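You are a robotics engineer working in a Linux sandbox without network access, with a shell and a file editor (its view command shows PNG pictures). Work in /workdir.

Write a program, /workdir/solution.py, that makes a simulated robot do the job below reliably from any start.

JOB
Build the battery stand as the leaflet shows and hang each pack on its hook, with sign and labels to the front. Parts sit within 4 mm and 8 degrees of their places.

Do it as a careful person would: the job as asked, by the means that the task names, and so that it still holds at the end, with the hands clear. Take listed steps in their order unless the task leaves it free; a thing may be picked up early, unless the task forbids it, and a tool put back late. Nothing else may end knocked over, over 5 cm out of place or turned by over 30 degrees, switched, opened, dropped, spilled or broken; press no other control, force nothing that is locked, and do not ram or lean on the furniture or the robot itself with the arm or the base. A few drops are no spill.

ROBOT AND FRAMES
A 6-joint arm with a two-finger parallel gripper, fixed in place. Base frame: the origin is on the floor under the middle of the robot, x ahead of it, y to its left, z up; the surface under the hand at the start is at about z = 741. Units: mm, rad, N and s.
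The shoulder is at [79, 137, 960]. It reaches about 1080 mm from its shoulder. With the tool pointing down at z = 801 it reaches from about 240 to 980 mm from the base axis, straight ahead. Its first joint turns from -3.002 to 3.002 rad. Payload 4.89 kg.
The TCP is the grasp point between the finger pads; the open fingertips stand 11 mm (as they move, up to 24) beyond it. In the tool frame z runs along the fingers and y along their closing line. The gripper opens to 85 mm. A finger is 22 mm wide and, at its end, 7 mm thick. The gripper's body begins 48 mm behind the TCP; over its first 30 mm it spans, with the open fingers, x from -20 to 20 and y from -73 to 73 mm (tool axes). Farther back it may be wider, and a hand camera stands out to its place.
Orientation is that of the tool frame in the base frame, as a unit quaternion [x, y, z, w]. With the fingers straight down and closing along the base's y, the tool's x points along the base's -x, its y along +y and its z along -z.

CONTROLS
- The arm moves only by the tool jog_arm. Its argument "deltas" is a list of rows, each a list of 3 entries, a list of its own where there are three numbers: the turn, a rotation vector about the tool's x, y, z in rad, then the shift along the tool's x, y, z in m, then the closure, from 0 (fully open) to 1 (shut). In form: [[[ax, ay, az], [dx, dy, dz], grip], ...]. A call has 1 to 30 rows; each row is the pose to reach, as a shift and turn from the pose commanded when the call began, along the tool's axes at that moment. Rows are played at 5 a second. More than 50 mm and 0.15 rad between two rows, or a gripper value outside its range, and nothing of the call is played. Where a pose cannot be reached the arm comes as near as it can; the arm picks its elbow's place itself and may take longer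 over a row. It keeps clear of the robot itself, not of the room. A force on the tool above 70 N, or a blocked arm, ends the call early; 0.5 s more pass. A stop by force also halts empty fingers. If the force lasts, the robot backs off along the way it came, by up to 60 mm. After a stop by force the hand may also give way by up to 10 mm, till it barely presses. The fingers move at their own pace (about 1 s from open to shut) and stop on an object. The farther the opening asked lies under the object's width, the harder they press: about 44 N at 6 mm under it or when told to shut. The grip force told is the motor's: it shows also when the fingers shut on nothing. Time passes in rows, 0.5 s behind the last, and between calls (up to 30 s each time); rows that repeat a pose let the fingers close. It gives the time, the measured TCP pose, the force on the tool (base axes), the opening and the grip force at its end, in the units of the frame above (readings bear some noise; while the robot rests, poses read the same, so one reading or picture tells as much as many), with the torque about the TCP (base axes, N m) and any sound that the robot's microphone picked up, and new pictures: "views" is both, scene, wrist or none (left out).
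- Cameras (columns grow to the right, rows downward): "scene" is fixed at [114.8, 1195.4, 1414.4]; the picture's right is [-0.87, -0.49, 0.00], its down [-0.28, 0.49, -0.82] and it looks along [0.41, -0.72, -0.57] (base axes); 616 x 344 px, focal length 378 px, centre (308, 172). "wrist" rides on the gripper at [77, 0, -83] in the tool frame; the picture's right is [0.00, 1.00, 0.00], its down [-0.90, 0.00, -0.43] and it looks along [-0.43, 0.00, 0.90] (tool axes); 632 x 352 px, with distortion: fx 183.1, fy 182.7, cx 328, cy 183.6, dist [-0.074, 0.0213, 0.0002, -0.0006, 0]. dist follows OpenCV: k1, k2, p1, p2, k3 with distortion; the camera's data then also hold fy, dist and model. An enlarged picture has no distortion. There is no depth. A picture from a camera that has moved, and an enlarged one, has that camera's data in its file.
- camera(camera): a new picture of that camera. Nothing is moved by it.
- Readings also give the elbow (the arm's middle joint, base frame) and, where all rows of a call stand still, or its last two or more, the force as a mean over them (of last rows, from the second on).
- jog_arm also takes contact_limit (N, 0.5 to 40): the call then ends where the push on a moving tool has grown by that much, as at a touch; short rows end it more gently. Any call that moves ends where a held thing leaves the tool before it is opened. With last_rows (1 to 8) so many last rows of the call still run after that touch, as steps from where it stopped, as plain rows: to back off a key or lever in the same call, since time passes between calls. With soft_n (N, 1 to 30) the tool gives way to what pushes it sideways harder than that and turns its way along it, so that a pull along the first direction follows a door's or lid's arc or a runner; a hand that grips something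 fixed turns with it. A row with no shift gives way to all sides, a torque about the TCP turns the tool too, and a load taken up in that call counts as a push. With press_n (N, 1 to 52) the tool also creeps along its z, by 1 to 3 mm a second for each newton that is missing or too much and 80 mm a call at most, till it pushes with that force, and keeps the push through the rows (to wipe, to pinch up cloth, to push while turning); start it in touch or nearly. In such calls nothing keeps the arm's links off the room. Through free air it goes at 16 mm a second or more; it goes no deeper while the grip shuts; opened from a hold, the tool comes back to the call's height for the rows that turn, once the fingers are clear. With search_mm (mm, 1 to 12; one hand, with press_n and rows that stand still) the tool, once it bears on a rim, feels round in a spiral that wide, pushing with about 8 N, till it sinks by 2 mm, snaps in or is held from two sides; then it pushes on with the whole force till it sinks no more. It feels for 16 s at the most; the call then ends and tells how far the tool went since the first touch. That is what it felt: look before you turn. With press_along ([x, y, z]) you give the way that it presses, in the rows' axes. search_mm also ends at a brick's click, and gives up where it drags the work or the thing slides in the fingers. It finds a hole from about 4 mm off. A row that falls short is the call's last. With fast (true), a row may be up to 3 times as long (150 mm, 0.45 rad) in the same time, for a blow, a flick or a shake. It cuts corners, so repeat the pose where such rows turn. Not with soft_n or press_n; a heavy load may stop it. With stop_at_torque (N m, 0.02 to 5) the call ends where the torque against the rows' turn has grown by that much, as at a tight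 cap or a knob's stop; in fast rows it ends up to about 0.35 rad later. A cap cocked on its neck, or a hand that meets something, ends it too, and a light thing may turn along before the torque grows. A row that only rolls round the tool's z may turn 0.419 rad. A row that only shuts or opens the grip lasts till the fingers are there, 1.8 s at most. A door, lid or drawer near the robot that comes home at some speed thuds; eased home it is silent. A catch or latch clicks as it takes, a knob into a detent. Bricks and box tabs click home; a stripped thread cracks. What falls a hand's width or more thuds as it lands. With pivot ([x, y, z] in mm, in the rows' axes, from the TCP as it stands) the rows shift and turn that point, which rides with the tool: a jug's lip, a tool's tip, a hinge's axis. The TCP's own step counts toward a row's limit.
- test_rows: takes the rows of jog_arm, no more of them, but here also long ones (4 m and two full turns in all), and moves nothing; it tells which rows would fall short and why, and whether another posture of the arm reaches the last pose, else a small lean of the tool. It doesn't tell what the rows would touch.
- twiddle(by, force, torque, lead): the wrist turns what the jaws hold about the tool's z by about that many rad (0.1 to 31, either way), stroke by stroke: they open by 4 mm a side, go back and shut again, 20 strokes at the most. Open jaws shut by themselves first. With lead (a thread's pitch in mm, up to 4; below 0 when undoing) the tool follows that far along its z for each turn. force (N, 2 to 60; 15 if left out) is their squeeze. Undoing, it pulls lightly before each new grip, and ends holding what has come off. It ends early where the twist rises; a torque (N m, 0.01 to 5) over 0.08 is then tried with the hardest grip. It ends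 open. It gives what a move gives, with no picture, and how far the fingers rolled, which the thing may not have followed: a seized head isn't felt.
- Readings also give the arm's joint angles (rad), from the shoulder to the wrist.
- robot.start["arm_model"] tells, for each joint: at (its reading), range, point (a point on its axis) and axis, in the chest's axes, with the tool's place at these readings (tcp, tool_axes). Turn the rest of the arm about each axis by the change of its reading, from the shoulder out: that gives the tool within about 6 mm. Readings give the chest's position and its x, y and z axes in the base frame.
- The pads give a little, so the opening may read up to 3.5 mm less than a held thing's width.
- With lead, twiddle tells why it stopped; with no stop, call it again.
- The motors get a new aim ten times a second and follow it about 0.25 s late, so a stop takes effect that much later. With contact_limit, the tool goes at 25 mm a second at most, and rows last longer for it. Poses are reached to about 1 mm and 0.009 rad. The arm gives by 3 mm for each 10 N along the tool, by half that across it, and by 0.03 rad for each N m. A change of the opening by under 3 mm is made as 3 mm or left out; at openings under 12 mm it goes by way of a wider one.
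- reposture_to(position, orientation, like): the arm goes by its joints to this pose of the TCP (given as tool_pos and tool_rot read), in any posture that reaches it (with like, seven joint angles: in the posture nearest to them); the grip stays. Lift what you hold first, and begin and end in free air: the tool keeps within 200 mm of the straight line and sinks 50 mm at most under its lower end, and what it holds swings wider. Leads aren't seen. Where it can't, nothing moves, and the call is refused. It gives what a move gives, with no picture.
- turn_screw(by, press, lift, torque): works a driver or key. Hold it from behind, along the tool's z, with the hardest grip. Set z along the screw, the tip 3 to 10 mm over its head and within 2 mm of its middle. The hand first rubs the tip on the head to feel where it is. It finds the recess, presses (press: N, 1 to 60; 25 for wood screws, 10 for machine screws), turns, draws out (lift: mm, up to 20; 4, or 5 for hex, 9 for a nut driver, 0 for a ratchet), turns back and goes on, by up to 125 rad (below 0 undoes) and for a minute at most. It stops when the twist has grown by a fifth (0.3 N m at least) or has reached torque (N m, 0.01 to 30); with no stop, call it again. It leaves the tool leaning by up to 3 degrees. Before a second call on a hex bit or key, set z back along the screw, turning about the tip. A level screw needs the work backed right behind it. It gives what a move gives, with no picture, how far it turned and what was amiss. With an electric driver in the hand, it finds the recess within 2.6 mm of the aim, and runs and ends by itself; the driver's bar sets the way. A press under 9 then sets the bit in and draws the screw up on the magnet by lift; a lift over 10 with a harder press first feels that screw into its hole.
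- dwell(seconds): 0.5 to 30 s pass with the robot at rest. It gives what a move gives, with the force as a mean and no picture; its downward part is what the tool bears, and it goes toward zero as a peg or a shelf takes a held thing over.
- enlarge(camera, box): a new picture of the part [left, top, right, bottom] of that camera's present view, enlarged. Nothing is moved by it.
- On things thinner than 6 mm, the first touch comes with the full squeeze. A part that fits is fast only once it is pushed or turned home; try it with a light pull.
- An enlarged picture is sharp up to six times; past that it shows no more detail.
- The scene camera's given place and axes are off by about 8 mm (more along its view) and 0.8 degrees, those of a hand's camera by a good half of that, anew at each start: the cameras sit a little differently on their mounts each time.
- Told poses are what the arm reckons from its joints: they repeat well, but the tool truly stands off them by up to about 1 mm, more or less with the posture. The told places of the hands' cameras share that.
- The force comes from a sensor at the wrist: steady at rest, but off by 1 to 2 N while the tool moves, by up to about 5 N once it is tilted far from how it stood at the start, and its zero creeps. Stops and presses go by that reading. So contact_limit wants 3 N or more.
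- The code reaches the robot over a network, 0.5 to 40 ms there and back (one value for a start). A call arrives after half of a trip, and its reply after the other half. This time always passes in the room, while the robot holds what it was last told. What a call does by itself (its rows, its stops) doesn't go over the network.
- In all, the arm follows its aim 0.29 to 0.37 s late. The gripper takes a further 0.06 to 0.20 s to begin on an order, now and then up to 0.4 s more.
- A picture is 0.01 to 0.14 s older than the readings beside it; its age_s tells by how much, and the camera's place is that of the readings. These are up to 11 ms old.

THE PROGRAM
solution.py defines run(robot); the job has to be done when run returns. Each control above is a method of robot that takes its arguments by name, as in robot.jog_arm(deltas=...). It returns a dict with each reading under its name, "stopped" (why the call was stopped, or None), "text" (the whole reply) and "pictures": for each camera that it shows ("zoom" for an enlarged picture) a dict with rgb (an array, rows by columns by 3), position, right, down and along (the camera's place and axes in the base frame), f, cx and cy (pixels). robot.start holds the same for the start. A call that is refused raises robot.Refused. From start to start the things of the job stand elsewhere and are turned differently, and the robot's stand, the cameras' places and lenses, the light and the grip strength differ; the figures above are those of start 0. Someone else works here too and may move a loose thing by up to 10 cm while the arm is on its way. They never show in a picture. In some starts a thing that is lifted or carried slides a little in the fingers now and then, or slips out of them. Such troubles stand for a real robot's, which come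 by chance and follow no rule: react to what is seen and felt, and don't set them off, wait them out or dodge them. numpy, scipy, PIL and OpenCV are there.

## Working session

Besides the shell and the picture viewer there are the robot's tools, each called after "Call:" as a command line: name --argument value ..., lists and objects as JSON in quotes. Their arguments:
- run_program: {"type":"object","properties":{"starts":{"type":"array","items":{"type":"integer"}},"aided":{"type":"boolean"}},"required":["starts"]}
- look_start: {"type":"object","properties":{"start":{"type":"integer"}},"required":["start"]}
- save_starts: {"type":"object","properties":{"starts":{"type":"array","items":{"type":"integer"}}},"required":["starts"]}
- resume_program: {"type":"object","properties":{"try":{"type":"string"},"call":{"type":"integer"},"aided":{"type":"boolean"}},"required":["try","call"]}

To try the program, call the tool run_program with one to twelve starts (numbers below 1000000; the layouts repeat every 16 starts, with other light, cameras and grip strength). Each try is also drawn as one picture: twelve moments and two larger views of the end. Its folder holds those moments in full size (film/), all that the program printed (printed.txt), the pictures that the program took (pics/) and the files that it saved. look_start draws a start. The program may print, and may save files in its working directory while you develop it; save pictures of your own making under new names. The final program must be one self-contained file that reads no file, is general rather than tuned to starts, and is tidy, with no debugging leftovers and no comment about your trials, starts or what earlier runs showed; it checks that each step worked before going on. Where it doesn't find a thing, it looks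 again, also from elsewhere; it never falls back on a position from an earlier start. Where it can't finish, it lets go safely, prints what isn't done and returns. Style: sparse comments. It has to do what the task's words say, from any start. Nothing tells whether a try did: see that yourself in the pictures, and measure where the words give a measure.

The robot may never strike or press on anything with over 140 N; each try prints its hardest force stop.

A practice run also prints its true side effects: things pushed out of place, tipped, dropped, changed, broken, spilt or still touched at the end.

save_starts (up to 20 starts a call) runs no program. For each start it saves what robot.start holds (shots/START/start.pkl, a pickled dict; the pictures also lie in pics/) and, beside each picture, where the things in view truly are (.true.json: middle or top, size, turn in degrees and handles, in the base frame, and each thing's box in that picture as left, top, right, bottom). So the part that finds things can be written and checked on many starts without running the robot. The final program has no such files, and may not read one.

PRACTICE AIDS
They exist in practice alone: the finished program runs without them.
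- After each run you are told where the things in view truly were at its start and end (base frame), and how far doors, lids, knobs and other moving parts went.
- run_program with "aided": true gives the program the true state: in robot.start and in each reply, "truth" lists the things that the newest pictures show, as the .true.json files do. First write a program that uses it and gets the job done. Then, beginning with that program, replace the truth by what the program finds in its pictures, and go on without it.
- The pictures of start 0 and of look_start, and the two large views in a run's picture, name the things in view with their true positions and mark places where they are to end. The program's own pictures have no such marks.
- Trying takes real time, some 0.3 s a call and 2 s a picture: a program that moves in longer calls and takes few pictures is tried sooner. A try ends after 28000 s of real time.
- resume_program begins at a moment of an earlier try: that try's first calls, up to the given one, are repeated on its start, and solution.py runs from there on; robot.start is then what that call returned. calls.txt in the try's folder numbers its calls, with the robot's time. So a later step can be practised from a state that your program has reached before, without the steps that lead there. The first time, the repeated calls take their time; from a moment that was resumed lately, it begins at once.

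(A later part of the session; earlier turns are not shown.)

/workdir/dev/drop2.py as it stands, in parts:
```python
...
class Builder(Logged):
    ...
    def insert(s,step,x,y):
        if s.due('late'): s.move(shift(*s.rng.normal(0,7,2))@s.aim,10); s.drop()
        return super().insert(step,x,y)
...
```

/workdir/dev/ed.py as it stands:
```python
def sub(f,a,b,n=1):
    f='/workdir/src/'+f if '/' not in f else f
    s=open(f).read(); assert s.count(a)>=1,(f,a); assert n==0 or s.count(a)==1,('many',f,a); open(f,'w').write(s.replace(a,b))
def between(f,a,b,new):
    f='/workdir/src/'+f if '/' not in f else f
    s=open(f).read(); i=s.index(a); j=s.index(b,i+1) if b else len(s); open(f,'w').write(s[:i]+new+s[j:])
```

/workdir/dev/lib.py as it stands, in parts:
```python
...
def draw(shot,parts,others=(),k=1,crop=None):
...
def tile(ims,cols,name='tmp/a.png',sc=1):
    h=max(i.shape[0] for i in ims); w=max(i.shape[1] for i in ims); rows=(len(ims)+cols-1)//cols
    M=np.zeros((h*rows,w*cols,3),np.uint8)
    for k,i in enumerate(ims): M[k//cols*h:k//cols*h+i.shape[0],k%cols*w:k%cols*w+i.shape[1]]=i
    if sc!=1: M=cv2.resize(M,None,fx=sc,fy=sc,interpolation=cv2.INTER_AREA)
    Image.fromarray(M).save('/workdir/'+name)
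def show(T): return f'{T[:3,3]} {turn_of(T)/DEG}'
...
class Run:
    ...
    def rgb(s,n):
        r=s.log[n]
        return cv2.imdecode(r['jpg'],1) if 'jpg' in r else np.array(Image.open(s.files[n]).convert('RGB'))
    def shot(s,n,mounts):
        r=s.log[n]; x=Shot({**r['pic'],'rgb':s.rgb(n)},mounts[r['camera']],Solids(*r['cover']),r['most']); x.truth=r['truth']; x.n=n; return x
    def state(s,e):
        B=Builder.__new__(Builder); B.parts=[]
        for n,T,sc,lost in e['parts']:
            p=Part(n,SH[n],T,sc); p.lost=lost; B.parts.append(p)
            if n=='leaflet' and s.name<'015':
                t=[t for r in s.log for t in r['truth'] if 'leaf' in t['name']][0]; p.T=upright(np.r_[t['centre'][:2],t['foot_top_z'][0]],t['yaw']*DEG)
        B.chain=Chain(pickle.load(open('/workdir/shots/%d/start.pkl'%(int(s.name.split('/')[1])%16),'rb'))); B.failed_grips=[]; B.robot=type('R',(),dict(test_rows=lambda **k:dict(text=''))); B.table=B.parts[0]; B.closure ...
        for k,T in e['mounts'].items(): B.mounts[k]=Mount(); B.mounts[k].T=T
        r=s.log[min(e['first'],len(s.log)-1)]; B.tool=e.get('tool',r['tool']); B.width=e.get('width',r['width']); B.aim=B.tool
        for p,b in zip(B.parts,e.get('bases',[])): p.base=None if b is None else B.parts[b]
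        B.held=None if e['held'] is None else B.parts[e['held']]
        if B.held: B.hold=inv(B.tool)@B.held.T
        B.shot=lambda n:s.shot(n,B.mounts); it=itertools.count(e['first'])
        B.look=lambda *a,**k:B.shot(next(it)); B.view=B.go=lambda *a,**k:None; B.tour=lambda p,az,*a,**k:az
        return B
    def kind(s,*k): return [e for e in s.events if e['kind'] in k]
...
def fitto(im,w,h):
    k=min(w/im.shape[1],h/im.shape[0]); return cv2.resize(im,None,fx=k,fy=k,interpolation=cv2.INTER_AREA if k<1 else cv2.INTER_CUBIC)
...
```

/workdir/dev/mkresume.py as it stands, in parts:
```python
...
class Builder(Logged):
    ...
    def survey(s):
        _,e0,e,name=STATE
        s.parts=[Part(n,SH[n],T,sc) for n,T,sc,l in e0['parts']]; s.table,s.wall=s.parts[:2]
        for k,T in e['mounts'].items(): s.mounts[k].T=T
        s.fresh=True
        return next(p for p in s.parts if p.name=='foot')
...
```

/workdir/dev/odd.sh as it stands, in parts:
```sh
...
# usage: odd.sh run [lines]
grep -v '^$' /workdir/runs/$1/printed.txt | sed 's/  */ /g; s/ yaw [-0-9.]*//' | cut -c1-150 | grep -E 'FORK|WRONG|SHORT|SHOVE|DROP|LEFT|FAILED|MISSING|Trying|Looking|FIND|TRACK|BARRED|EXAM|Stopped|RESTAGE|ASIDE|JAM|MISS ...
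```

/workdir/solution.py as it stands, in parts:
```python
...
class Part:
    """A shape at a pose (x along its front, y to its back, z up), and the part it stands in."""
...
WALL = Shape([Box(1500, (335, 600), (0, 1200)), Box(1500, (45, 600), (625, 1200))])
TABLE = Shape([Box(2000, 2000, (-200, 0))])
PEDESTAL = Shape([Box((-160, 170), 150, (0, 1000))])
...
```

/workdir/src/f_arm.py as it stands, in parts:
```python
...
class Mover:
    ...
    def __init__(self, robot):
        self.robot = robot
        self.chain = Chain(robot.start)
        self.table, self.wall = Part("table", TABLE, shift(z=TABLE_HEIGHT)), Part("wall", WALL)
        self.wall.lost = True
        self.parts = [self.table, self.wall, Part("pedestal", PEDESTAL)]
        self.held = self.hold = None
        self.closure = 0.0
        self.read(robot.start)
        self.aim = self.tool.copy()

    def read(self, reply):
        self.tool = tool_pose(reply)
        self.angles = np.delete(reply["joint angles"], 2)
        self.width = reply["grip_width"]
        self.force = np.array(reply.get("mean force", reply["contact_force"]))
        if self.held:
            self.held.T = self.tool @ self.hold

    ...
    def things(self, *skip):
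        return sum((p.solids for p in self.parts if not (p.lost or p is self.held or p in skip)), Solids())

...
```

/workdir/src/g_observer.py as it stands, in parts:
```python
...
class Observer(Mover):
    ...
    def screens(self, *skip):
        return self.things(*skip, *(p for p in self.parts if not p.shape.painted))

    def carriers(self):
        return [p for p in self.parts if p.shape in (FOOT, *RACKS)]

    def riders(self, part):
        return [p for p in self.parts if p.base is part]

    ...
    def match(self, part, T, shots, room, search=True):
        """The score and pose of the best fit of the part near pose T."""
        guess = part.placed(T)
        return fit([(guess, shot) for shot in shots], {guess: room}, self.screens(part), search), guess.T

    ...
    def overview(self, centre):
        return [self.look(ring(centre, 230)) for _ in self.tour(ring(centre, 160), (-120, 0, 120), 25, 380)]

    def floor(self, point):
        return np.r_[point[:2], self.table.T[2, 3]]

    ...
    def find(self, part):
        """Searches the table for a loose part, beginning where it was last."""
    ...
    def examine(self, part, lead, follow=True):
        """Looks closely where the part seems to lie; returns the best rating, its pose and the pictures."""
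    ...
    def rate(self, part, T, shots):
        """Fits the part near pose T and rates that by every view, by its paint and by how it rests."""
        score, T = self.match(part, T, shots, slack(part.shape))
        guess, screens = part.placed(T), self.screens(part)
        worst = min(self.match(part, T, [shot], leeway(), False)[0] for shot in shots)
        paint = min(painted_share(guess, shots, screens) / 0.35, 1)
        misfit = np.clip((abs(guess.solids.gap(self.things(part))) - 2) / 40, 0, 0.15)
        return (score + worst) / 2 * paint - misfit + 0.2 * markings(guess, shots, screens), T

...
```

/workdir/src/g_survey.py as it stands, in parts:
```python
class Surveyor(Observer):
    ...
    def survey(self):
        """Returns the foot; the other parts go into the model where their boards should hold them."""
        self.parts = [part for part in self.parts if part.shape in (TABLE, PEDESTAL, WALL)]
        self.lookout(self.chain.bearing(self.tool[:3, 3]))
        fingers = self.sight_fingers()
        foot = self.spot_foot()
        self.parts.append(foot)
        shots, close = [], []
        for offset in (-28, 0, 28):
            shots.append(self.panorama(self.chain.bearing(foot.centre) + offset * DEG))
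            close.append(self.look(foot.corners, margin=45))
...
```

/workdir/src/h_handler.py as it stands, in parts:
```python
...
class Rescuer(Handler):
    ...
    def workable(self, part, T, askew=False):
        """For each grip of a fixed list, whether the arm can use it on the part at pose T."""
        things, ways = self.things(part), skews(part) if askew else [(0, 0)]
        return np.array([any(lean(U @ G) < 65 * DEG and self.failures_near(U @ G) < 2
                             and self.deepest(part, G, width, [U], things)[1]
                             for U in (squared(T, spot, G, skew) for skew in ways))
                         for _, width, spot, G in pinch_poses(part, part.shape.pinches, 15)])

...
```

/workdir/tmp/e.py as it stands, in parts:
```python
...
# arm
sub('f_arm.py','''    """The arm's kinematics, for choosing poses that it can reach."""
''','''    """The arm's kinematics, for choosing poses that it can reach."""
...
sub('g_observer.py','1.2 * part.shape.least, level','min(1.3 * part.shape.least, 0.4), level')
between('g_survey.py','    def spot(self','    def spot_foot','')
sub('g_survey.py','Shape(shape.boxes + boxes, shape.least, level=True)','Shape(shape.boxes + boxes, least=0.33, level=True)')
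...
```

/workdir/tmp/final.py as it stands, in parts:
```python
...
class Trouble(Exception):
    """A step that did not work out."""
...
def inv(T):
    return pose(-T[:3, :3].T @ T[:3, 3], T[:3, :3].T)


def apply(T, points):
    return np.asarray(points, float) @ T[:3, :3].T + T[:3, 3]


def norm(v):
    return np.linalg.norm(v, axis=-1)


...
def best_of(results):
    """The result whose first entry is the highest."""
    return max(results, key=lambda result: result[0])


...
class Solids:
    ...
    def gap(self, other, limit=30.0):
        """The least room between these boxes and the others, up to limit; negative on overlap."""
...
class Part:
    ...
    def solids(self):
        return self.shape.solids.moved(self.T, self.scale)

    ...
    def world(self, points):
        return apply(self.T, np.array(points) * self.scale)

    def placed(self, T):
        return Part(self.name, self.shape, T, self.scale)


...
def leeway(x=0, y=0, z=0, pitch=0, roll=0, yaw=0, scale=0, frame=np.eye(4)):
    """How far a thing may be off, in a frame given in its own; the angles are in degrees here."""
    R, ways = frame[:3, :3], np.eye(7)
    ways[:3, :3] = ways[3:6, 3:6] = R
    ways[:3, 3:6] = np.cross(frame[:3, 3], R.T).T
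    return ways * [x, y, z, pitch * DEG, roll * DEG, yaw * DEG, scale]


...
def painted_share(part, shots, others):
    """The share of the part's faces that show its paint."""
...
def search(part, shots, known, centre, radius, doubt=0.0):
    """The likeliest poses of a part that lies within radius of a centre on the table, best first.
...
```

View /workdir/tmp/a.png

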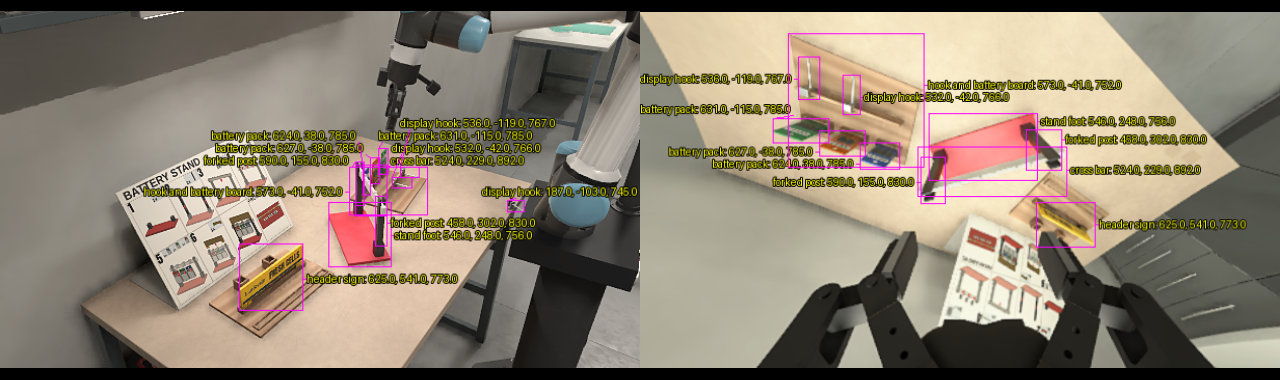

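```bash
cd /workdir && python - <<'E'
import sys; sys.path.insert(0,'dev')
from ed import *
between('g_observer.py','    def find(','    def examine(','''    def find(self, part):
        """Searches the table for a loose part, beginning where it was last."""
        finds = [(0, part.T, [])]
        part.lost, part.base = True, None
        for rider in self.riders(part):
            rider.base = None
        for lead in self.leads(part):
            with contextlib.suppress(Trouble):
                finds.append(self.examine(part, lead))
            if best_of(finds)[0] > max(1.4 - 0.03 * len(finds), 1.1) * part.shape.least:
                break
        score, T, shots = best_of(finds)
        if score < part.shape.least:
            raise Trouble(f"the {part.name} is nowhere to be seen")
        part.T, part.shots, part.lost, part.strayed = T, shots, False, True

    def leads(self, part):
        """Poses in which the part may be, from wide views."""
        if part.solids.gap(self.things()) < 3:
            yield part.placed(part.T)
        outskirts = self.wall.world([(0, -220, 0), (400, -220, 0), (450, 100, 0), (-400, -220, 0), (-450, 100, 0)])
        for centre in [part.centre, *(carrier.centre for carrier in self.carriers()), *outskirts]:
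            centre, visited, guesses = self.floor(centre), [], []
            with contextlib.suppress(Trouble):
                guesses = search(part, self.overview(centre), self.things(), centre, 260)
            for _, lead in guesses:
                if len(visited) < 2 and all(norm(lead.centre - spot) > 30 for spot in visited):
                    visited.append(lead.centre)
                    yield lead

''')
E
sed -n '292,298p' runs/049_start402/calls.txt; python dev/mkresume.py 049_start402 298 402 'hook' 2>&1 >/dev/null | tail -1
```

```text
292 490.9 s jog_arm
293 492.0 s jog_arm
294 493.2 s jog_arm
295 494.4 s jog_arm
296 496.5 s jog_arm
297 498.5 s jog_arm
298 498.8 s test_rows
FileNotFoundError: [Errno 2] No such file or directory: '/workdir/shots/402/start.pkl'
```

Call:
save_starts --starts '[402]'

```text
shots/402: start.pkl, pics/000_scene.true.json, pics/000_wrist.true.json
```

```bash
cd /workdir && sed -i 's/TRIES=8/TRIES=5/' dev/mkresume.py && python dev/mkresume.py 049_start402 298 402 'hook' > solution.py && python -c "import solution"
```

```text
(no output)
```

Call:
resume_program --try "049_start402" --call 297 --aided true

```text
start 402: the program ran to its end; ended at 3773 s after 1349 calls; force stops 0; side effects: none; picture: runs/051_start402/film.png
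truly, at the start (base frame, mm): stand foot middle [546.0, 248.0, 756.0], turned 132.0 degrees; forked post middle [690.0, 582.0, 826.0], turned -98.0 degrees; forked post middle [677.0, 484.0, 826.0], turned -98.0 degrees; cross bar middle [588.0, 397.0, 745.0], turned 175.0 degrees; header sign middle [625.0, 541.0, 773.0], turned -98.0 degrees; display hook middle [534.0, 35.0, 767.0], turned -88.0 degrees; battery pack middle [630.0, -39.0, 785.0], turned -88.0 degrees; display hook middle [536.0, -42.0, 767.0], turned -88.0 degrees; battery pack middle [632.0, -116.0, 785.0], turned -88.0 degrees; display hook middle [538.0, -118.0, 767.0], turned -88.0 degrees; battery pack middle [628.0, 38.0, 785.0], turned -88.0 degrees; hook and battery board middle [576.0, -41.0, 752.0], turned -88.0 degrees
truly, at the end (base frame, mm): stand foot middle [546.0, 248.0, 756.0], turned 132.0 degrees; forked post middle [590.0, 155.0, 830.0], turned 132.0 degrees; forked post middle [458.0, 302.0, 830.0], turned -48.0 degrees; cross bar middle [524.0, 229.0, 892.0], turned 132.0 degrees; header sign middle [625.0, 541.0, 773.0], turned -98.0 degrees; display hook middle [187.0, -103.0, 745.0], turned 55.0 degrees; battery pack middle [627.0, -38.0, 785.0], turned -88.0 degrees; display hook middle [532.0, -42.0, 766.0], turned -88.0 degrees; battery pack middle [631.0, -115.0, 785.0], turned -88.0 degrees; display hook middle [536.0, -119.0, 767.0], turned -88.0 degrees; battery pack middle [624.0, 38.0, 785.0], turned -88.0 degrees
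```

```bash
cd /workdir; grep -v '^$' runs/051_start402/printed.txt | sed 's/  */ /g; s/\]\[.*//' | cut -c1-100 | grep -vE 'measure cross|spot|^END|VERDICT|BARRED' | head -48; grep -c BARRED runs/051_start402/printed.txt
```

```text
[1] ===== hook 1 t 499.5
[7] FIND hook [581.1 195.6 943.3]
[16] EXAMINE hook [581.7 204.2 893.9] 0.15 [643. 234.9 734.5
[36] EXAMINE hook [789.9 287.6 768.4] 0.12 [739.2 381.7 731.1
[55] EXAMINE hook [792.7 283.7 750.7] 0.15 [747.5 369.8 740.3
[65] EXAMINE hook [775.3 286.1 781.1] 0.15 [738.8 332.7 741.6
[85] EXAMINE hook [800.1 709.7 767.1] 0.19 [768.5 652.4 755.7
[94] EXAMINE hook [770.5 671.3 743.1] 0.18 [770.1 638.9 744. 
[114] EXAMINE hook [551.8 -19.6 760.1] 0.07 [550.8 -47. 757.1
[124] EXAMINE hook [663.8 2.9 743.8] 0.11 [652.1 47.7 749.1
[146] EXAMINE hook [226.4 204.3 764.9] 0.12 [212.8 130.1 744.4
[156] EXAMINE hook [244.3 273.8 746.3] 0.14 [242.1 254.4 734.9
[176] EXAMINE hook [ 185.4 -103.4 746.6] 0.24 [ 208.3 -118.3 759. 
[195] EXAMINE hook [ 893.1 -196.2 743. ] 0.09 [ 887.7 -217.2 729.8
[216] EXAMINE hook [268.4 545.8 745. ] 0.08 [249.5 531.5 740.7
[226] EXAMINE hook [272.6 599.7 744. ] 0.09 [271.1 668.4 737.6
[246] EXAMINE hook [773. 823.6 744.7] 0.15 [733.3 840.5 732.7
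[255] EXAMINE hook [654.3 835.1 745.8] 0.16 [624.7 851.5 736.6
Trying again: the hook is nowhere to be seen.
[255] ===== hook 2 t 1098.9
[262] FIND hook [581.1 195.6 943.3]
[271] EXAMINE hook [581.4 203.7 894.4] 0.24 [592.7 164.2 746. 
[292] EXAMINE hook [784.2 289.6 768.3] 0.10 [795.7 291.8 740.8
[302] EXAMINE hook [758.5 289.5 744.4] 0.15 [744.3 341.1 741.2
[322] EXAMINE hook [736.8 329.6 739.3] 0.17 [770.5 403.3 791.8
[332] EXAMINE hook [760.3 287.1 745.8] 0.11 [739.2 287.6 741.2
[351] EXAMINE hook [802.7 711.7 766.3] 0.28 [769.1 648.4 750.2
[362] EXAMINE hook [769.3 670.3 742.9] 0.22 [765.8 653.5 734.7
[383] EXAMINE hook [543.2 -47.8 757.5] 0.00 [551.6 -34.1 755.8
[393] EXAMINE hook [601.3 -64.1 766. ] 0.14 [668. -8.6 737.2
[412] EXAMINE hook [248. 373.2 765.9] 0.10 [245.7 417.2 740.1
[422] EXAMINE hook [226.5 204.8 764.9] 0.13 [192.2 144.3 787.6
[441] EXAMINE hook [ 185.2 -103.2 745.1] 0.24 [ 208.5 -118.3 759.1
[460] EXAMINE hook [ 893.3 -197.2 742.6] 0.17 [ 893.1 -173.1 731.9
[469] EXAMINE hook [ 890.6 -231.4 742.3] 0.10 [ 885.1 -242.5 730. 
[490] EXAMINE hook [267.8 548.3 743.8] 0.10 [254.5 515.5 734. 
[500] EXAMINE hook [271.3 584.8 741.8] 0.12 [269.5 632.5 733.2
[520] EXAMINE hook [665.4 834.8 745.1] 0.14 [680.7 842.5 740.5
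[530] EXAMINE hook [751.3 826.9 743.6] 0.15 [688.7 843.8 733.3
Trying again: the hook is nowhere to be seen.
[530] ===== hook 3 t 1765.3
[538] FIND hook [581.1 195.6 943.3]
[547] EXAMINE hook [581.3 203.8 894.3] 0.24 [592.3 163.9 745.8
[568] EXAMINE hook [784.1 288.5 766.1] 0.23 [759. 350.9 791.3
[578] EXAMINE hook [760. 289.9 745.4] 0.13 [744.1 359.1 734.8
[598] EXAMINE hook [735.1 326.3 750.9] 0.20 [748.7 388.6 740.9
[608] EXAMINE hook [735.7 300. 768.1] 0.19 [758. 340.2 790. 
[627] EXAMINE hook [803.4 713.2 764.4] 0.26 [768.9 656.4 756.2
0
```

```bash
cd /workdir && cat > tmp/t.py <<'E'
exec(open('/workdir/dev/lib.py').read())
R=Run('051_start402'); ims=[]
for e in [e for e in R.kind('examine') if norm(e['lead'][:2,3]-(200,-110))<40][:2]:
    B=R.state(e); p=B.parts[e['index']]; r,T,shots=B.examine(p,p.placed(e['lead']),False); g=p.placed(T); sc=B.screens(p)
    print('rate %.2f %s paint %.2f gap %.1f'%(r,np.array([B.match(p,T,[x],leeway(),False)[0] for x in shots]),painted_share(g,shots,sc),g.solids.gap(B.things(p))),show(T),'workable',B.workable(p,T,True).sum())
    ims+=[fitto(draw(x,[g],sc),420,300) for x in shots]
tile(ims[:3],3)
E
python tmp/t.py
```

```text
rate 0.24 [0.37 0.45 0.43] paint 0.99 gap -10.6 [ 208.32 -118.29  759.03] [159.52  82.43   0.01] workable 5
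rate 0.24 [0.36 0.46 0.46] paint 1.00 gap -10.4 [ 208.45 -118.3   759.14] [159.81  82.28  -0.07] workable 5
```

View /workdir/tmp/a.png

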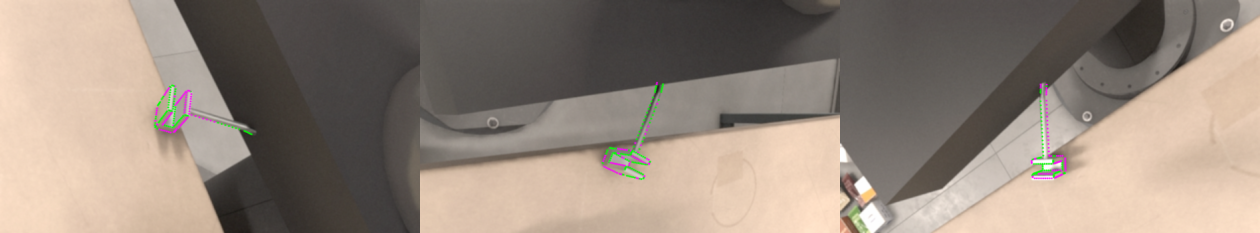

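```bash
cd /workdir && python - <<'E'
import sys; sys.path.insert(0,'dev')
from ed import *
sub('f_arm.py','''        self.wall.lost = True
        self.parts = [self.table, self.wall, Part("pedestal", PEDESTAL)]
''','''        self.wall.lost = True
        self.pedestal = Part("pedestal", PEDESTAL)
        self.parts = [self.table, self.wall, self.pedestal]
''')
sub('g_observer.py','guess.solids.gap(self.things(part)))','guess.solids.gap(self.things(part, self.pedestal)))')
sub('g_survey.py','self.parts = [part for part in self.parts if part.shape in (TABLE, PEDESTAL, WALL)]','self.parts = [self.table, self.wall, self.pedestal]')
E
sed -i 's/s.table,s.wall=s.parts\[:2\]/s.table,s.wall,s.pedestal=s.parts[:3]/; s/TRIES=5/TRIES=4/' dev/mkresume.py; sed -i "s/B.table=B.parts\[0\];/B.table=B.parts[0]; B.pedestal=next(p for p in B.parts if p.name=='pedestal');/" dev/lib.py; python tmp/t.py; python dev/mkresume.py 049_start402 298 402 'hook' > solution.py && python -c "import solution"
```

```text
rate 0.39 [0.37 0.45 0.43] paint 0.99 gap -10.6 [ 208.32 -118.29  759.03] [159.52  82.43   0.01] workable 5
rate 0.39 [0.36 0.46 0.46] paint 1.00 gap -10.4 [ 208.45 -118.3   759.14] [159.81  82.28  -0.07] workable 5
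```

Call:
resume_program --try "049_start402" --call 297 --aided true

```text
start 402: the program ran to its end; ended at 1147 s after 272 calls; force stops 0; side effects: none; picture: runs/052_start402/film.png
truly, at the start (base frame, mm): stand foot middle [546.0, 248.0, 756.0], turned 132.0 degrees; forked post middle [690.0, 582.0, 826.0], turned -98.0 degrees; forked post middle [677.0, 484.0, 826.0], turned -98.0 degrees; cross bar middle [588.0, 397.0, 745.0], turned 175.0 degrees; header sign middle [625.0, 541.0, 773.0], turned -98.0 degrees; display hook middle [534.0, 35.0, 767.0], turned -88.0 degrees; battery pack middle [630.0, -39.0, 785.0], turned -88.0 degrees; display hook middle [536.0, -42.0, 767.0], turned -88.0 degrees; battery pack middle [632.0, -116.0, 785.0], turned -88.0 degrees; display hook middle [538.0, -118.0, 767.0], turned -88.0 degrees; battery pack middle [628.0, 38.0, 785.0], turned -88.0 degrees; hook and battery board middle [576.0, -41.0, 752.0], turned -88.0 degrees
truly, at the end (base frame, mm): stand foot middle [546.0, 248.0, 756.0], turned 132.0 degrees; forked post middle [590.0, 155.0, 830.0], turned 132.0 degrees; forked post middle [458.0, 302.0, 830.0], turned -48.0 degrees; cross bar middle [524.0, 229.0, 892.0], turned 132.0 degrees; header sign middle [625.0, 541.0, 773.0], turned -98.0 degrees; display hook middle [391.0, 488.0, 739.0], turned -19.0 degrees; battery pack middle [627.0, -38.0, 785.0], turned -88.0 degrees; display hook middle [532.0, -42.0, 766.0], turned -88.0 degrees; battery pack middle [631.0, -115.0, 785.0], turned -88.0 degrees; display hook middle [536.0, -119.0, 767.0], turned -88.0 degrees; battery pack middle [624.0, 38.0, 785.0], turned -88.0 degrees
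```

```bash
cd /workdir; grep -v '^$' runs/052_start402/printed.txt | sed 's/  */ /g' | cut -c1-130 | grep -vE 'measure cross|spot|^END|VERDICT|EXAM' | uniq | head -40
```

```text
[1] ===== hook 1 t 499.5
[7] FIND hook [581.1 195.6 943.3]
[173] RESTAGE hook [-0. 0. -1.] [ 387.2 -383.2 15.3]
[173] take hook [-20.9 15.1 2.4][ 16.4 50.9 -33.4] lean 52 open 27
[177] confirm hook 0.48 [-0.2 0.1 0.5][ 0.4 -0. -0.1] ERR [-0.5 0.2 -0.1] yaw -0.4 tilt 179.8/180
[179] SHORT every row is in reach | clock: 933.4 tool_pos: [209.3, -187.5, 788.5] tool_rot: [0.631, 0.637, 0.312, -0.314] contact_
Trying again: something is in the way of the hook.
[181] ===== hook 2 t 937.1
[194] measure hook 0.42 [ 0. 0.1 -0.5][-0.3 -0. -1.1] ERR [-0.9 0.4 -0.5] yaw 0.7 tilt 179.8/180 
[194] RESTAGE hook [-0. 0. -1.] [ 387.9 -383.3 15.4]
[194] take hook [-20.8 15.1 2.4][ 16.4 50.8 -33.5] lean 52 open 27
[198] confirm hook 0.48 [-0.5 0. -0.1][0.5 0.3 0.7] ERR [-0.9 0.3 -0.9] yaw -0.1 tilt 179.6/180
[200] SHORT every row is in reach | clock: 995.5 tool_pos: [209.3, -187.3, 789.5] tool_rot: [0.628, 0.639, 0.31, -0.318] contact_f
Trying again: something is in the way of the hook.
[202] ===== hook 3 t 999.2
[215] measure hook 0.42 [ 0.6 -0.2 0.2][-0.3 -0.4 -0.8] ERR [-0.8 0.1 -0.6] yaw 0.7 tilt 179.8/180 
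[215] RESTAGE hook [-0. -0. -1.] [ 387.8 -383.5 15.5]
[215] take hook [20.2 14.8 -2.9][ 14.3 -43.5 34.1] lean 45 open 27
[220] confirm hook 0.42 [-0.2 -0. -0.3][-0.2 0. 0.2] ERR [-0.9 0.2 -0.8] yaw 0.5 tilt 179.7/180
[226] closed 13.6
[226] took 13.6 91.8 [ 1.9 -1.5 0.9]
[229] regauge hook [-0. 0.6 -0.2][ 0.1 -0. -0. ] ERR [ 9. 0. -1.3] yaw -5.3 tilt 179.7/179 BIG w 13.6 91.5 1.0s
[235] regauge hook [-9.4 0.1 0.9][-0. 3.6 -0.1] ERR [-0.2 -0.3 0.5] yaw 85.5 tilt 86.4/90 w 13.6 91.4 0.8s
[239] lower left -1.7 [ 0.6 -0.3 -0.6] [0.0, 0.07, -0.05] 
[242] LEFT [ 1. -0. 0.] [-241.4 -233.3 7.2]
[242] ===== hook 4 t 1102.6
[254] measure hook 0.40 [ 2.3 0.5 -0.2][ 0.3 -0.8 1.2] ERR [ 1. -0.2 -1.2] yaw 24.4 tilt 90.5/90 
[254] take hook [15.5 0. 37.6][ -0. -135. 0.] lean 46 open 27
[258] confirm hook 0.63 [-0.2 -0.3 0. ][-0.9 0.8 -1.3] ERR [ 0.5 -0.3 -0.7] yaw 72.2 tilt 89.7/90
[266] closed 13.2
[266] took 13.2 78.2 [3.4 0.7 7.4]
[267] STOPPED stopped in row 8: the held thing left the tool; the commanded pose is now the measured one [ 3.2 1.1 -0.8]
Trying again: the hook slipped out of the fingers.
Stopped: the hook could not be fitted. Not done: hook.
```

```bash
cd /workdir && mkdir -p keep/src052 && cp src/*.py keep/src052/ && cat src/*.py dev/log.py dev/drop2.py > solution.py; cat > dev/brief.sh <<'E'
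#!/bin/bash
for d in /workdir/runs/$1_start*; do echo "${d##*start}: $(grep -v '^$' $d/printed.txt | grep -oE 'DROP [a-z]+|SHOVE|RESTAGE|left the tool|Trying again: the [a-z ]* (nowhere|won|caught)|Trying again: (some|there|the fingers|the stand|the camera)[a-z ]*|CRASH|Stopped|MISSED|JAM|ASIDE' | uniq -c | awk '{$1=($1>1?$1"x":"");printf "%s;",$0}') sign $(grep 'END header' $d/printed.txt | sed 's/.*\]//') worst $(grep '^END' $d/printed.txt | grep -v header | sed 's/.*\]//' | sort -n | tail -1)"; done
E
chmod +x dev/brief.sh; python -c "import solution"
```

```text
(no output)
```

Call:
run_program --starts '[408,409,410,411,412,413,414,415]' --aided true

```text
start 408: the program ran to its end; ended at 2070 s after 1011 calls; force stops 0; side effects: none; picture: runs/053_start408/film.png
truly, at the start (base frame, mm): stand foot middle [216.0, 609.0, 766.0], turned 51.0 degrees; forked post middle [61.0, 920.0, 832.0], turned -48.0 degrees; forked post middle [122.0, 850.0, 832.0], turned -48.0 degrees; cross bar middle [7.0, 810.0, 763.0], turned -48.0 degrees; header sign middle [50.0, 848.0, 782.0], turned -48.0 degrees; display hook middle [333.0, 478.0, 776.0], turned -53.0 degrees; battery pack middle [448.0, 473.0, 793.0], turned -53.0 degrees; display hook middle [376.0, 420.0, 776.0], turned -53.0 degrees; battery pack middle [491.0, 415.0, 793.0], turned -53.0 degrees; display hook middle [420.0, 362.0, 776.0], turned -53.0 degrees; battery pack middle [405.0, 531.0, 793.0], turned -53.0 degrees
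truly, at the end (base frame, mm): stand foot middle [216.0, 609.0, 766.0], turned 51.0 degrees; forked post middle [136.0, 554.0, 835.0], turned 51.0 degrees; forked post middle [253.0, 698.0, 835.0], turned -129.0 degrees; cross bar middle [195.0, 626.0, 894.0], turned -129.0 degrees; header sign middle [50.0, 848.0, 782.0], turned -48.0 degrees; display hook middle [181.0, 569.0, 894.0], turned 51.0 degrees; battery pack middle [183.0, 567.0, 853.0], turned 51.0 degrees; display hook middle [214.0, 610.0, 895.0], turned 51.0 degrees; battery pack middle [427.0, 442.0, 758.0], turned -145.0 degrees; display hook middle [249.0, 653.0, 895.0], turned 51.0 degrees; battery pack middle [402.0, 533.0, 793.0], turned -54.0 degrees; hook and battery board middle [406.0, 444.0, 762.0], turned -53.0 degrees

start 409: the program ran to its end; ended at 1131 s after 947 calls; force stops 0; side effects: none; picture: runs/053_start409/film.png
truly, at the start (base frame, mm): stand foot middle [470.0, -357.0, 770.0], turned -122.0 degrees; forked post middle [788.0, -197.0, 836.0], turned -134.0 degrees; forked post middle [723.0, -264.0, 836.0], turned -134.0 degrees; cross bar middle [673.0, -152.0, 767.0], turned -134.0 degrees; header sign middle [715.0, -192.0, 786.0], turned -134.0 degrees; display hook middle [341.0, -505.0, 780.0], turned -136.0 degrees; battery pack middle [351.0, -620.0, 797.0], turned -136.0 degrees; display hook middle [288.0, -556.0, 780.0], turned -136.0 degrees; battery pack middle [299.0, -671.0, 797.0], turned -136.0 degrees; display hook middle [236.0, -607.0, 780.0], turned -136.0 degrees; battery pack middle [403.0, -569.0, 797.0], turned -136.0 degrees; frame parts board middle [715.0, -192.0, 763.0], turned -134.0 degrees; stand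 leaflet middle [917.0, -307.0, 879.0], turned -135.0 degrees
truly, at the end (base frame, mm): stand foot middle [470.0, -357.0, 770.0], turned -122.0 degrees; forked post middle [444.0, -451.0, 840.0], turned -122.0 degrees; forked post middle [543.0, -292.0, 840.0], turned -122.0 degrees; cross bar middle [493.0, -371.0, 898.0], turned -122.0 degrees; header sign middle [492.0, -371.0, 938.0], turned -122.0 degrees; display hook middle [500.0, -312.0, 899.0], turned -122.0 degrees; battery pack middle [496.0, -310.0, 857.0], turned -122.0 degrees; display hook middle [472.0, -358.0, 899.0], turned -122.0 degrees; battery pack middle [469.0, -356.0, 857.0], turned -122.0 degrees; display hook middle [444.0, -403.0, 899.0], turned -122.0 degrees; battery pack middle [439.0, -401.0, 857.0], turned -122.0 degrees; hook and battery board middle [315.0, -583.0, 766.0], turned -135.0 degrees

start 410: the program ran to its end; ended at 1413 s after 874 calls; force stops 0; side effects: none; picture: runs/053_start410/film.png
truly, at the start (base frame, mm): stand foot middle [483.0, 360.0, 773.0], turned -41.0 degrees; forked post middle [542.0, 703.0, 840.0], turned -94.0 degrees; forked post middle [536.0, 608.0, 840.0], turned -94.0 degrees; cross bar middle [423.0, 663.0, 769.0], turned -94.0 degrees; header sign middle [482.0, 659.0, 789.0], turned -94.0 degrees; display hook middle [489.0, 167.0, 783.0], turned -92.0 degrees; battery pack middle [579.0, 90.0, 800.0], turned -92.0 degrees; display hook middle [487.0, 93.0, 783.0], turned -92.0 degrees; battery pack middle [577.0, 16.0, 800.0], turned -92.0 degrees; display hook middle [485.0, 18.0, 783.0], turned -92.0 degrees; battery pack middle [581.0, 164.0, 800.0], turned -92.0 degrees; frame parts board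 middle [482.0, 659.0, 766.0], turned -94.0 degrees
truly, at the end (base frame, mm): stand foot middle [483.0, 360.0, 773.0], turned -41.0 degrees; forked post middle [574.0, 319.0, 844.0], turned -41.0 degrees; forked post middle [429.0, 444.0, 844.0], turned -41.0 degrees; cross bar middle [501.0, 381.0, 904.0], turned 139.0 degrees; header sign middle [499.0, 380.0, 944.0], turned -41.0 degrees; display hook middle [442.0, 398.0, 904.0], turned -41.0 degrees; battery pack middle [439.0, 395.0, 862.0], turned -41.0 degrees; display hook middle [484.0, 362.0, 904.0], turned -41.0 degrees; battery pack middle [481.0, 359.0, 862.0], turned -41.0 degrees; display hook middle [526.0, 325.0, 904.0], turned -41.0 degrees; battery pack middle [522.0, 322.0, 862.0], turned -41.0 degrees; hook and battery board middle [526.0, 91.0, 769.0], turned -92.0 degrees

start 411: the program ran to its end; ended at 2019 s after 1104 calls; force stops 0; side effects: none; picture: runs/053_start411/film.png
truly, at the start (base frame, mm): stand foot middle [582.0, 237.0, 760.0], turned 33.0 degrees; forked post middle [765.0, 566.0, 826.0], turned -96.0 degrees; forked post middle [755.0, 473.0, 826.0], turned -96.0 degrees; cross bar middle [631.0, 513.0, 757.0], turned 85.0 degrees; header sign middle [704.0, 525.0, 776.0], turned -96.0 degrees; display hook middle [619.0, 52.0, 770.0], turned -101.0 degrees; battery pack middle [693.0, -37.0, 787.0], turned -101.0 degrees; display hook middle [605.0, -19.0, 770.0], turned -101.0 degrees; battery pack middle [678.0, -108.0, 787.0], turned -101.0 degrees; display hook middle [591.0, -91.0, 770.0], turned -101.0 degrees; battery pack middle [707.0, 34.0, 787.0], turned -101.0 degrees; hook and battery board middle [642.0, -27.0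, 757.0], turned -101.0 degrees
truly, at the end (base frame, mm): stand foot middle [582.0, 237.0, 760.0], turned 33.0 degrees; forked post middle [489.0, 209.0, 830.0], turned -147.0 degrees; forked post middle [645.0, 311.0, 830.0], turned -147.0 degrees; cross bar middle [567.0, 260.0, 888.0], turned 33.0 degrees; header sign middle [568.0, 260.0, 928.0], turned 33.0 degrees; display hook middle [536.0, 210.0, 889.0], turned 33.0 degrees; battery pack middle [538.0, 207.0, 848.0], turned 33.0 degrees; display hook middle [581.0, 240.0, 889.0], turned 33.0 degrees; battery pack middle [583.0, 237.0, 848.0], turned 34.0 degrees; display hook middle [626.0, 269.0, 889.0], turned 33.0 degrees; battery pack middle [628.0, 266.0, 848.0], turned 33.0 degrees; hook and battery board middle [642.0, -27.0, 757.0], turned -101.0 degrees

start 412: the program ran to its end; ended at 1704 s after 850 calls; force stops 0; side effects: bar hook on the floor; picture: runs/053_start412/film.png
truly, at the start (base frame, mm): stand foot middle [543.0, 322.0, 761.0], turned 83.0 degrees; forked post middle [655.0, 648.0, 832.0], turned -91.0 degrees; forked post middle [653.0, 548.0, 832.0], turned -91.0 degrees; cross bar middle [532.0, 600.0, 758.0], turned -91.0 degrees; header sign middle [594.0, 599.0, 778.0], turned -91.0 degrees; display hook middle [546.0, 89.0, 772.0], turned -87.0 degrees; battery pack middle [647.0, 17.0, 790.0], turned -87.0 degrees; display hook middle [551.0, 11.0, 772.0], turned -87.0 degrees; battery pack middle [652.0, -61.0, 790.0], turned -87.0 degrees; display hook middle [556.0, -67.0, 772.0], turned -87.0 degrees; battery pack middle [642.0, 95.0, 790.0], turned -87.0 degrees; hook and battery board middle [592.0, 13.0, 757.0], turned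 -87.0 degrees
truly, at the end (base frame, mm): stand foot middle [543.0, 322.0, 761.0], turned 83.0 degrees; forked post middle [501.0, 227.0, 836.0], turned -97.0 degrees; forked post middle [525.0, 425.0, 836.0], turned -97.0 degrees; cross bar middle [513.0, 325.0, 899.0], turned -97.0 degrees; header sign middle [594.0, 599.0, 778.0], turned -91.0 degrees; display hook middle [532.0, 264.0, 900.0], turned 83.0 degrees; battery pack middle [645.0, 17.0, 790.0], turned -86.0 degrees; battery pack middle [650.0, -61.0, 790.0], turned -86.0 degrees; display hook middle [554.0, -67.0, 772.0], turned -86.0 degrees; battery pack middle [640.0, 95.0, 790.0], turned -86.0 degrees

start 413: the program ran to its end; ended at 1921 s after 1071 calls; force stops 0; side effects: none; picture: runs/053_start413/film.png
truly, at the start (base frame, mm): stand foot middle [617.0, 316.0, 754.0], turned 176.0 degrees; forked post middle [702.0, 611.0, 820.0], turned -106.0 degrees; forked post middle [675.0, 520.0, 820.0], turned -106.0 degrees; cross bar middle [592.0, 558.0, 751.0], turned 69.0 degrees; header sign middle [634.0, 581.0, 770.0], turned -106.0 degrees; display hook middle [544.0, 112.0, 764.0], turned -99.0 degrees; battery pack middle [622.0, 26.0, 781.0], turned -99.0 degrees; display hook middle [533.0, 40.0, 764.0], turned -99.0 degrees; battery pack middle [611.0, -47.0, 781.0], turned -99.0 degrees; display hook middle [521.0, -32.0, 764.0], turned -99.0 degrees; battery pack middle [634.0, 98.0, 781.0], turned -99.0 degrees; hook and battery board middle [571.0, 34.0, 750.0], turned -99.0 degrees
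truly, at the end (base frame, mm): stand foot middle [617.0, 316.0, 754.0], turned 176.0 degrees; forked post middle [708.0, 282.0, 824.0], turned 176.0 degrees; forked post middle [521.0, 295.0, 824.0], turned -4.0 degrees; cross bar middle [614.0, 289.0, 883.0], turned -4.0 degrees; header sign middle [615.0, 290.0, 923.0], turned 176.0 degrees; display hook middle [670.0, 310.0, 884.0], turned 176.0 degrees; battery pack middle [671.0, 315.0, 842.0], turned 176.0 degrees; display hook middle [616.0, 314.0, 884.0], turned 176.0 degrees; battery pack middle [617.0, 318.0, 842.0], turned 176.0 degrees; display hook middle [561.0, 318.0, 884.0], turned 176.0 degrees; battery pack middle [562.0, 322.0, 842.0], turned 176.0 degrees; hook and battery board middle [570.0, 34.0, 750.0], turned -99.0 degrees

start 414: the program ran to its end; ended at 2097 s after 1121 calls; force stops 0; side effects: none; picture: runs/053_start414/film.png
truly, at the start (base frame, mm): stand foot middle [553.0, 426.0, 766.0], turned 26.0 degrees; forked post middle [577.0, 785.0, 832.0], turned -87.0 degrees; forked post middle [582.0, 692.0, 832.0], turned -87.0 degrees; cross bar middle [466.0, 732.0, 763.0], turned -87.0 degrees; header sign middle [524.0, 735.0, 782.0], turned -87.0 degrees; display hook middle [514.0, 251.0, 776.0], turned -87.0 degrees; battery pack middle [608.0, 184.0, 793.0], turned -87.0 degrees; display hook middle [518.0, 178.0, 776.0], turned -87.0 degrees; battery pack middle [612.0, 111.0, 793.0], turned -87.0 degrees; display hook middle [522.0, 105.0, 776.0], turned -87.0 degrees; battery pack middle [604.0, 257.0, 793.0], turned -87.0 degrees
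truly, at the end (base frame, mm): stand foot middle [553.0, 426.0, 766.0], turned 26.0 degrees; forked post middle [457.0, 411.0, 836.0], turned -154.0 degrees; forked post middle [625.0, 492.0, 836.0], turned -154.0 degrees; cross bar middle [542.0, 451.0, 895.0], turned -154.0 degrees; header sign middle [541.0, 450.0, 934.0], turned 26.0 degrees; display hook middle [504.0, 405.0, 895.0], turned 26.0 degrees; battery pack middle [506.0, 401.0, 854.0], turned 26.0 degrees; display hook middle [553.0, 429.0, 895.0], turned 26.0 degrees; battery pack middle [555.0, 425.0, 854.0], turned 26.0 degrees; display hook middle [601.0, 452.0, 895.0], turned 26.0 degrees; battery pack middle [603.0, 449.0, 854.0], turned 25.0 degrees; hook and battery board middle [556.0, 181.0, 762.0], turned -87.0 degrees

start 415: the program ran to its end; ended at 2459 s after 1044 calls; force stops 0; side effects: none; picture: runs/053_start415/film.png
truly, at the start (base frame, mm): stand foot middle [436.0, 507.0, 765.0], turned 167.0 degrees; forked post middle [545.0, 809.0, 834.0], turned -84.0 degrees; forked post middle [555.0, 712.0, 834.0], turned -84.0 degrees; cross bar middle [432.0, 748.0, 761.0], turned -84.0 degrees; header sign middle [492.0, 755.0, 781.0], turned -84.0 degrees; display hook middle [509.0, 276.0, 775.0], turned -92.0 degrees; battery pack middle [600.0, 197.0, 793.0], turned -92.0 degrees; display hook middle [507.0, 200.0, 775.0], turned -92.0 degrees; battery pack middle [598.0, 121.0, 793.0], turned -92.0 degrees; display hook middle [504.0, 124.0, 775.0], turned -92.0 degrees; battery pack middle [603.0, 273.0, 793.0], turned -92.0 degrees; hook and battery board middle [547.0, 199.0, 761.0], turned -92.0 degrees
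truly, at the end (base frame, mm): stand foot middle [436.0, 507.0, 765.0], turned 167.0 degrees; forked post middle [524.0, 456.0, 837.0], turned 167.0 degrees; forked post middle [335.0, 501.0, 837.0], turned 167.0 degrees; cross bar middle [429.0, 479.0, 899.0], turned 167.0 degrees; header sign middle [492.0, 755.0, 781.0], turned -84.0 degrees; display hook middle [490.0, 491.0, 901.0], turned 167.0 degrees; battery pack middle [577.0, 586.0, 764.0], turned -94.0 degrees; display hook middle [435.0, 504.0, 901.0], turned 167.0 degrees; battery pack middle [598.0, 121.0, 793.0], turned -92.0 degrees; display hook middle [380.0, 517.0, 901.0], turned 167.0 degrees; battery pack middle [603.0, 273.0, 793.0], turned -92.0 degrees; hook and battery board middle [547.0, 199.0, 761.0], turned -92.0 degrees
```

```bash
cd /workdir; dev/brief.sh 053; f(){ grep -v '^$' runs/053_start$1/printed.txt | sed 's/  */ /g; s/ yaw [-0-9.]*//' | cut -c1-125 | tac | sed '/DROP/q' | tac | grep -vE 'measure cross|measure hook|spot|^END|VERDICT|=====' | uniq; }; echo; f 408 | head -14; echo; f 415 | head -22
```

```text
408:  left the tool; DROP hook; RESTAGE; DROP green; RESTAGE; SHOVE; RESTAGE; SHOVE; RESTAGE; SHOVE; RESTAGE; SHOVE; RESTAGE; SHOVE; RESTAGE; SHOVE; RESTAGE; SHOVE; RESTAGE; SHOVE; RESTAGE; SHOVE; RESTAGE; SHOVE; RESTAGE; SHOVE; RESTAGE; SHOVE; RESTAGE; SHOVE; Stopped; sign  304.7 0 worst  283.5 90
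409:  DROP post; DROP hook; RESTAGE; DROP green; sign  2.0 2 worst  1.7 4
410:  DROP post; RESTAGE; Trying again: something is in the way of the post;2x JAM; DROP orange; DROP green; sign  3.3 3 worst  1.9 5
411:  left the tool; RESTAGE; Trying again: the fingers missed the hook; DROP hook; RESTAGE; Trying again: there is no free way for the arm; RESTAGE; left the tool; DROP orange; DROP blue;2x RESTAGE; left the tool;2x RESTAGE; sign  1.5 2 worst  2.1 2
412:  DROP cross; DROP hook; RESTAGE; SHOVE; Trying again: the fingers can; RESTAGE; SHOVE; Trying again: the fingers can; RESTAGE; SHOVE; Trying again: the fingers can; RESTAGE; SHOVE; Trying again: the fingers can; RESTAGE; SHOVE; Trying again: the fingers can; RESTAGE; SHOVE; Trying again: the fingers can; RESTAGE; SHOVE; Trying again: the fingers can; RESTAGE; SHOVE; Trying again: the fingers can; RESTAGE; SHOVE; Trying again: the fingers can; RESTAGE; SHOVE; Trying again: the fingers can; RESTAGE; SHOVE; Trying again: the fingers can; RESTAGE; SHOVE; Trying again: the fingers can; RESTAGE; SHOVE; Trying again: the fingers can; Stopped; sign  328.4 0 worst  970.8 0
413:  DROP post; RESTAGE; Trying again: the post is caught; RESTAGE; left the tool; DROP orange; RESTAGE; DROP blue; RESTAGE; SHOVE; RESTAGE; SHOVE;2x RESTAGE; sign  2.1 2 worst  2.2 4
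414:  DROP hook; RESTAGE; DROP orange; RESTAGE; SHOVE; RESTAGE; SHOVE; RESTAGE; SHOVE;2x RESTAGE; DROP blue;2x RESTAGE; sign  1.3 2 worst  1.8 1
415:  left the tool; RESTAGE; SHOVE; RESTAGE; left the tool; RESTAGE; DROP hook; RESTAGE; DROP orange; RESTAGE; SHOVE; RESTAGE; SHOVE; RESTAGE; SHOVE; RESTAGE; SHOVE; RESTAGE; SHOVE; RESTAGE; SHOVE; RESTAGE; SHOVE; RESTAGE; SHOVE; RESTAGE; SHOVE; RESTAGE; SHOVE; RESTAGE; SHOVE; RESTAGE; SHOVE; RESTAGE; SHOVE; Stopped; sign  325.3 0 worst  394.8 0

[519] DROP green pack [ 21.5 -335.9 230.8]
[520] SOUND heard thud
Trying again: the green pack slipped out of the fingers.
[531] FIND green pack [490.3 415.2 973.9]
[550] EXAMINE green pack [414.5 464.5 767.7] 0.84 [437.9 428.8 766.7][ 58.2 -107.6 -123.7] ERR [-0.3 0.2 0.6] tilt 89.2/89
[550] EXAMINE green pack [491.1 414.9 793.5] 0.84 [437.9 428.8 766.7][ 58.2 -107.6 -123.7] ERR [-0.3 0.2 0.6] tilt 89.2/89
[550] RESTAGE green pack [-0.4 0.9 0. ] [259.4 20. 25.1]
[550] SHOVE green pack
[568] TRACK board [-2.3 0.3 -1.1][0. 0. 0.3] ERR [-0.9 -0.3 -0.9] tilt 0.0/0
[568] LEFT [-0.4 0.9 0. ] [283.1 15.2 24.8]
[574] FIND green pack [426.9 443.7 767.1]
[585] EXAMINE green pack [426.9 443.7 767.1] 0.72 [449.1 409.9 754.2][ 33.4 -103.7 -110.4] ERR [ 0.4 -1.3 -0.1] tilt 86.6/90
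[585] RESTAGE green pack [-0. 1. 0.1] [280.8 14.2 14.4]
[585] SHOVE green pack

[558] DROP orange pack [-55. -57.4 236.4]
[559] SOUND heard thud
Trying again: the orange pack slipped out of the fingers.
[569] FIND orange pack [502.7 550.2 976.7]
[589] EXAMINE orange pack [609.1 621.2 763.3] 0.92 [597.8 578.1 763.4][-79.9 -61.1 -80.5] ERR [-0.2 -0.6 0.1] tilt 89.5/90
[589] RESTAGE orange pack [ 1. -0. 0.] [-134.8 103.3 24.8]
[589] SHOVE orange pack
[609] TRACK foot [0. 0. 0.][0. 0. 0.] ERR [-0.1 0.1 -0.4] tilt 0.0/0
[609] LEFT [ 1. -0. 0.] [-72.3 97.3 25.2]
[615] FIND orange pack [609.6 558.4 764.2]
[625] EXAMINE orange pack [609.6 558.4 764.2] 0.94 [580.7 532.4 763.1][-95.8 -46.8 -96.3] ERR [-0.6 -0.5 -0.7] tilt 89.7/90
[625] RESTAGE orange pack [ 1. -0. 0.] [-81.7 96.8 24.4]
[625] SHOVE orange pack
[645] TRACK foot [0. 0. 0.][0. 0. 0.] ERR [-0.1 0.1 -0.4] tilt 0.0/0
[645] LEFT [ 1. -0. 0.] [-95.8 76.8 25.5]
[651] FIND orange pack [586.9 579.8 764.5]
[661] EXAMINE orange pack [586.9 579.8 764.5] 0.87 [554.6 547.5 763.3][-95.8 -46.8 -96.3] ERR [-0.4 -0.6 -0.7] tilt 89.7/90
[661] RESTAGE orange pack [ 1. -0. 0.] [-99.3 72.3 24.6]
[661] SHOVE orange pack
[681] TRACK board [0. 0. 0.][0. 0. 0.] ERR [ 1.5 -0.4 -0.5] tilt 0.0/0
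[681] LEFT [ 1. -0. 0.] [-124.2 74.9 24.7]
[687] FIND orange pack [582.3 607.9 763.7]
```

```bash
cd /workdir && cat > tmp/t.py <<'E'
exec(open('/workdir/dev/lib.py').read())
ims=[]
for n in (408,415):
    R=Run(f'053_start{n}'); es=R.kind('examine')
    for e in (es[-1],):
        B=R.state(e); p=B.parts[e['index']]
        ims+=[fitto(B.shot(e['first']+k).rgb.astype(np.uint8),420,300) for k in range(3)]
    print(n,[(apply(inv(B.wall.T),R.state(e).parts[e['index']].centre).round().astype(int).tolist()) for e in R.kind('restage')[-13:]])
tile(ims,3)
R=Run('053_start412')
print([(r['call'],t['centre']) for r in R.log for t in r['truth'] if t['name']=='display hook' and t['centre'][2]<700][:1])
E
python tmp/t.py; grep -v '^$' runs/053_start412/printed.txt | sed -n '/DROP hook/,$p' | grep -E 'DROP|EXAM|REST|SOUND' | head -16 | sed 's/  */ /g; s/ ERR.*//'
```

```text
408 [[259, 20, 25], [281, 14, 14], [307, 11, 15], [281, 15, 15], [309, 12, 15], [332, 7, 15], [306, 11, 15], [279, 14, 15], [307, 10, 14], [281, 15, 15], [312, 9, 15], [284, 14, 15], [314, 8, 15]]
415 [[-135, 103, 25], [-82, 97, 24], [-99, 72, 25], [-112, 67, 25], [-95, 80, 24], [-107, 55, 25], [-91, 75, 25], [-105, 69, 25], [-85, 88, 24], [-109, 73, 25], [-114, 91, 25], [-92, 72, 25], [-106, 50, 25]]
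[(362, [246.0, 0.0, 10.0])]
[354] DROP hook [ 6.3 6.7 213.6]
[355] SOUND heard thud
[356] SOUND heard thud
[374] EXAMINE hook [538.1 321.5 903.1] 0.15 [600.2 300.3 761.7][-10.4 50.5 169.8]
[394] EXAMINE hook [780.5 480.4 767.7] 0.18 [761.6 591.7 803.8][ 54.4 28.2 -17.3]
[405] EXAMINE hook [726.7 450.7 755.6] 0.09 [785. 420.7 804.7][ 52.7 -46.4 -74.7]
[426] EXAMINE hook [735.7 411.3 771.2] 0.18 [756.2 439.8 806.1][-14.4 123.2 124.3]
[436] EXAMINE hook [725. 447.3 765.9] 0.17 [776.5 426.2 744.7][ 40.6 12.9 -171. ]
[456] EXAMINE hook [550.6 628.2 770. ] 0.08 [537.3 662. 736.1][-7.7 -8.9 5.2]
[466] EXAMINE hook [550.6 685.3 772.5] 0.19 [532.2 728.8 748.8][ 12.5 -15.3 -0.6]
[484] EXAMINE hook [623.2 -51.5 754.2] 0.07 [644.8 12.8 741.7][ 6.3 -128.5 125.9]
[494] EXAMINE hook [624. -0.5 761.3] 0.17 [638.7 71. 738.9][0.7 1. 5.4]
[514] EXAMINE hook [244.8 400.3 750.8] 0.08 [233.5 435. 791.6][ 4. 99.1 139.6]
[524] EXAMINE hook [240. 379.1 772.1] 0.08 [232.9 455. 743.5][-40.9 -10.3 -7.1]
[543] EXAMINE hook [229.4 -27. 771.2] 0.15 [230.4 -3. 742. ][ 6.3 -94.3 146.9]
[552] EXAMINE hook [237.8 -55.7 753.4] 0.14 [229.9 0.4 736.9][-1.7 4.2 6.8]
```

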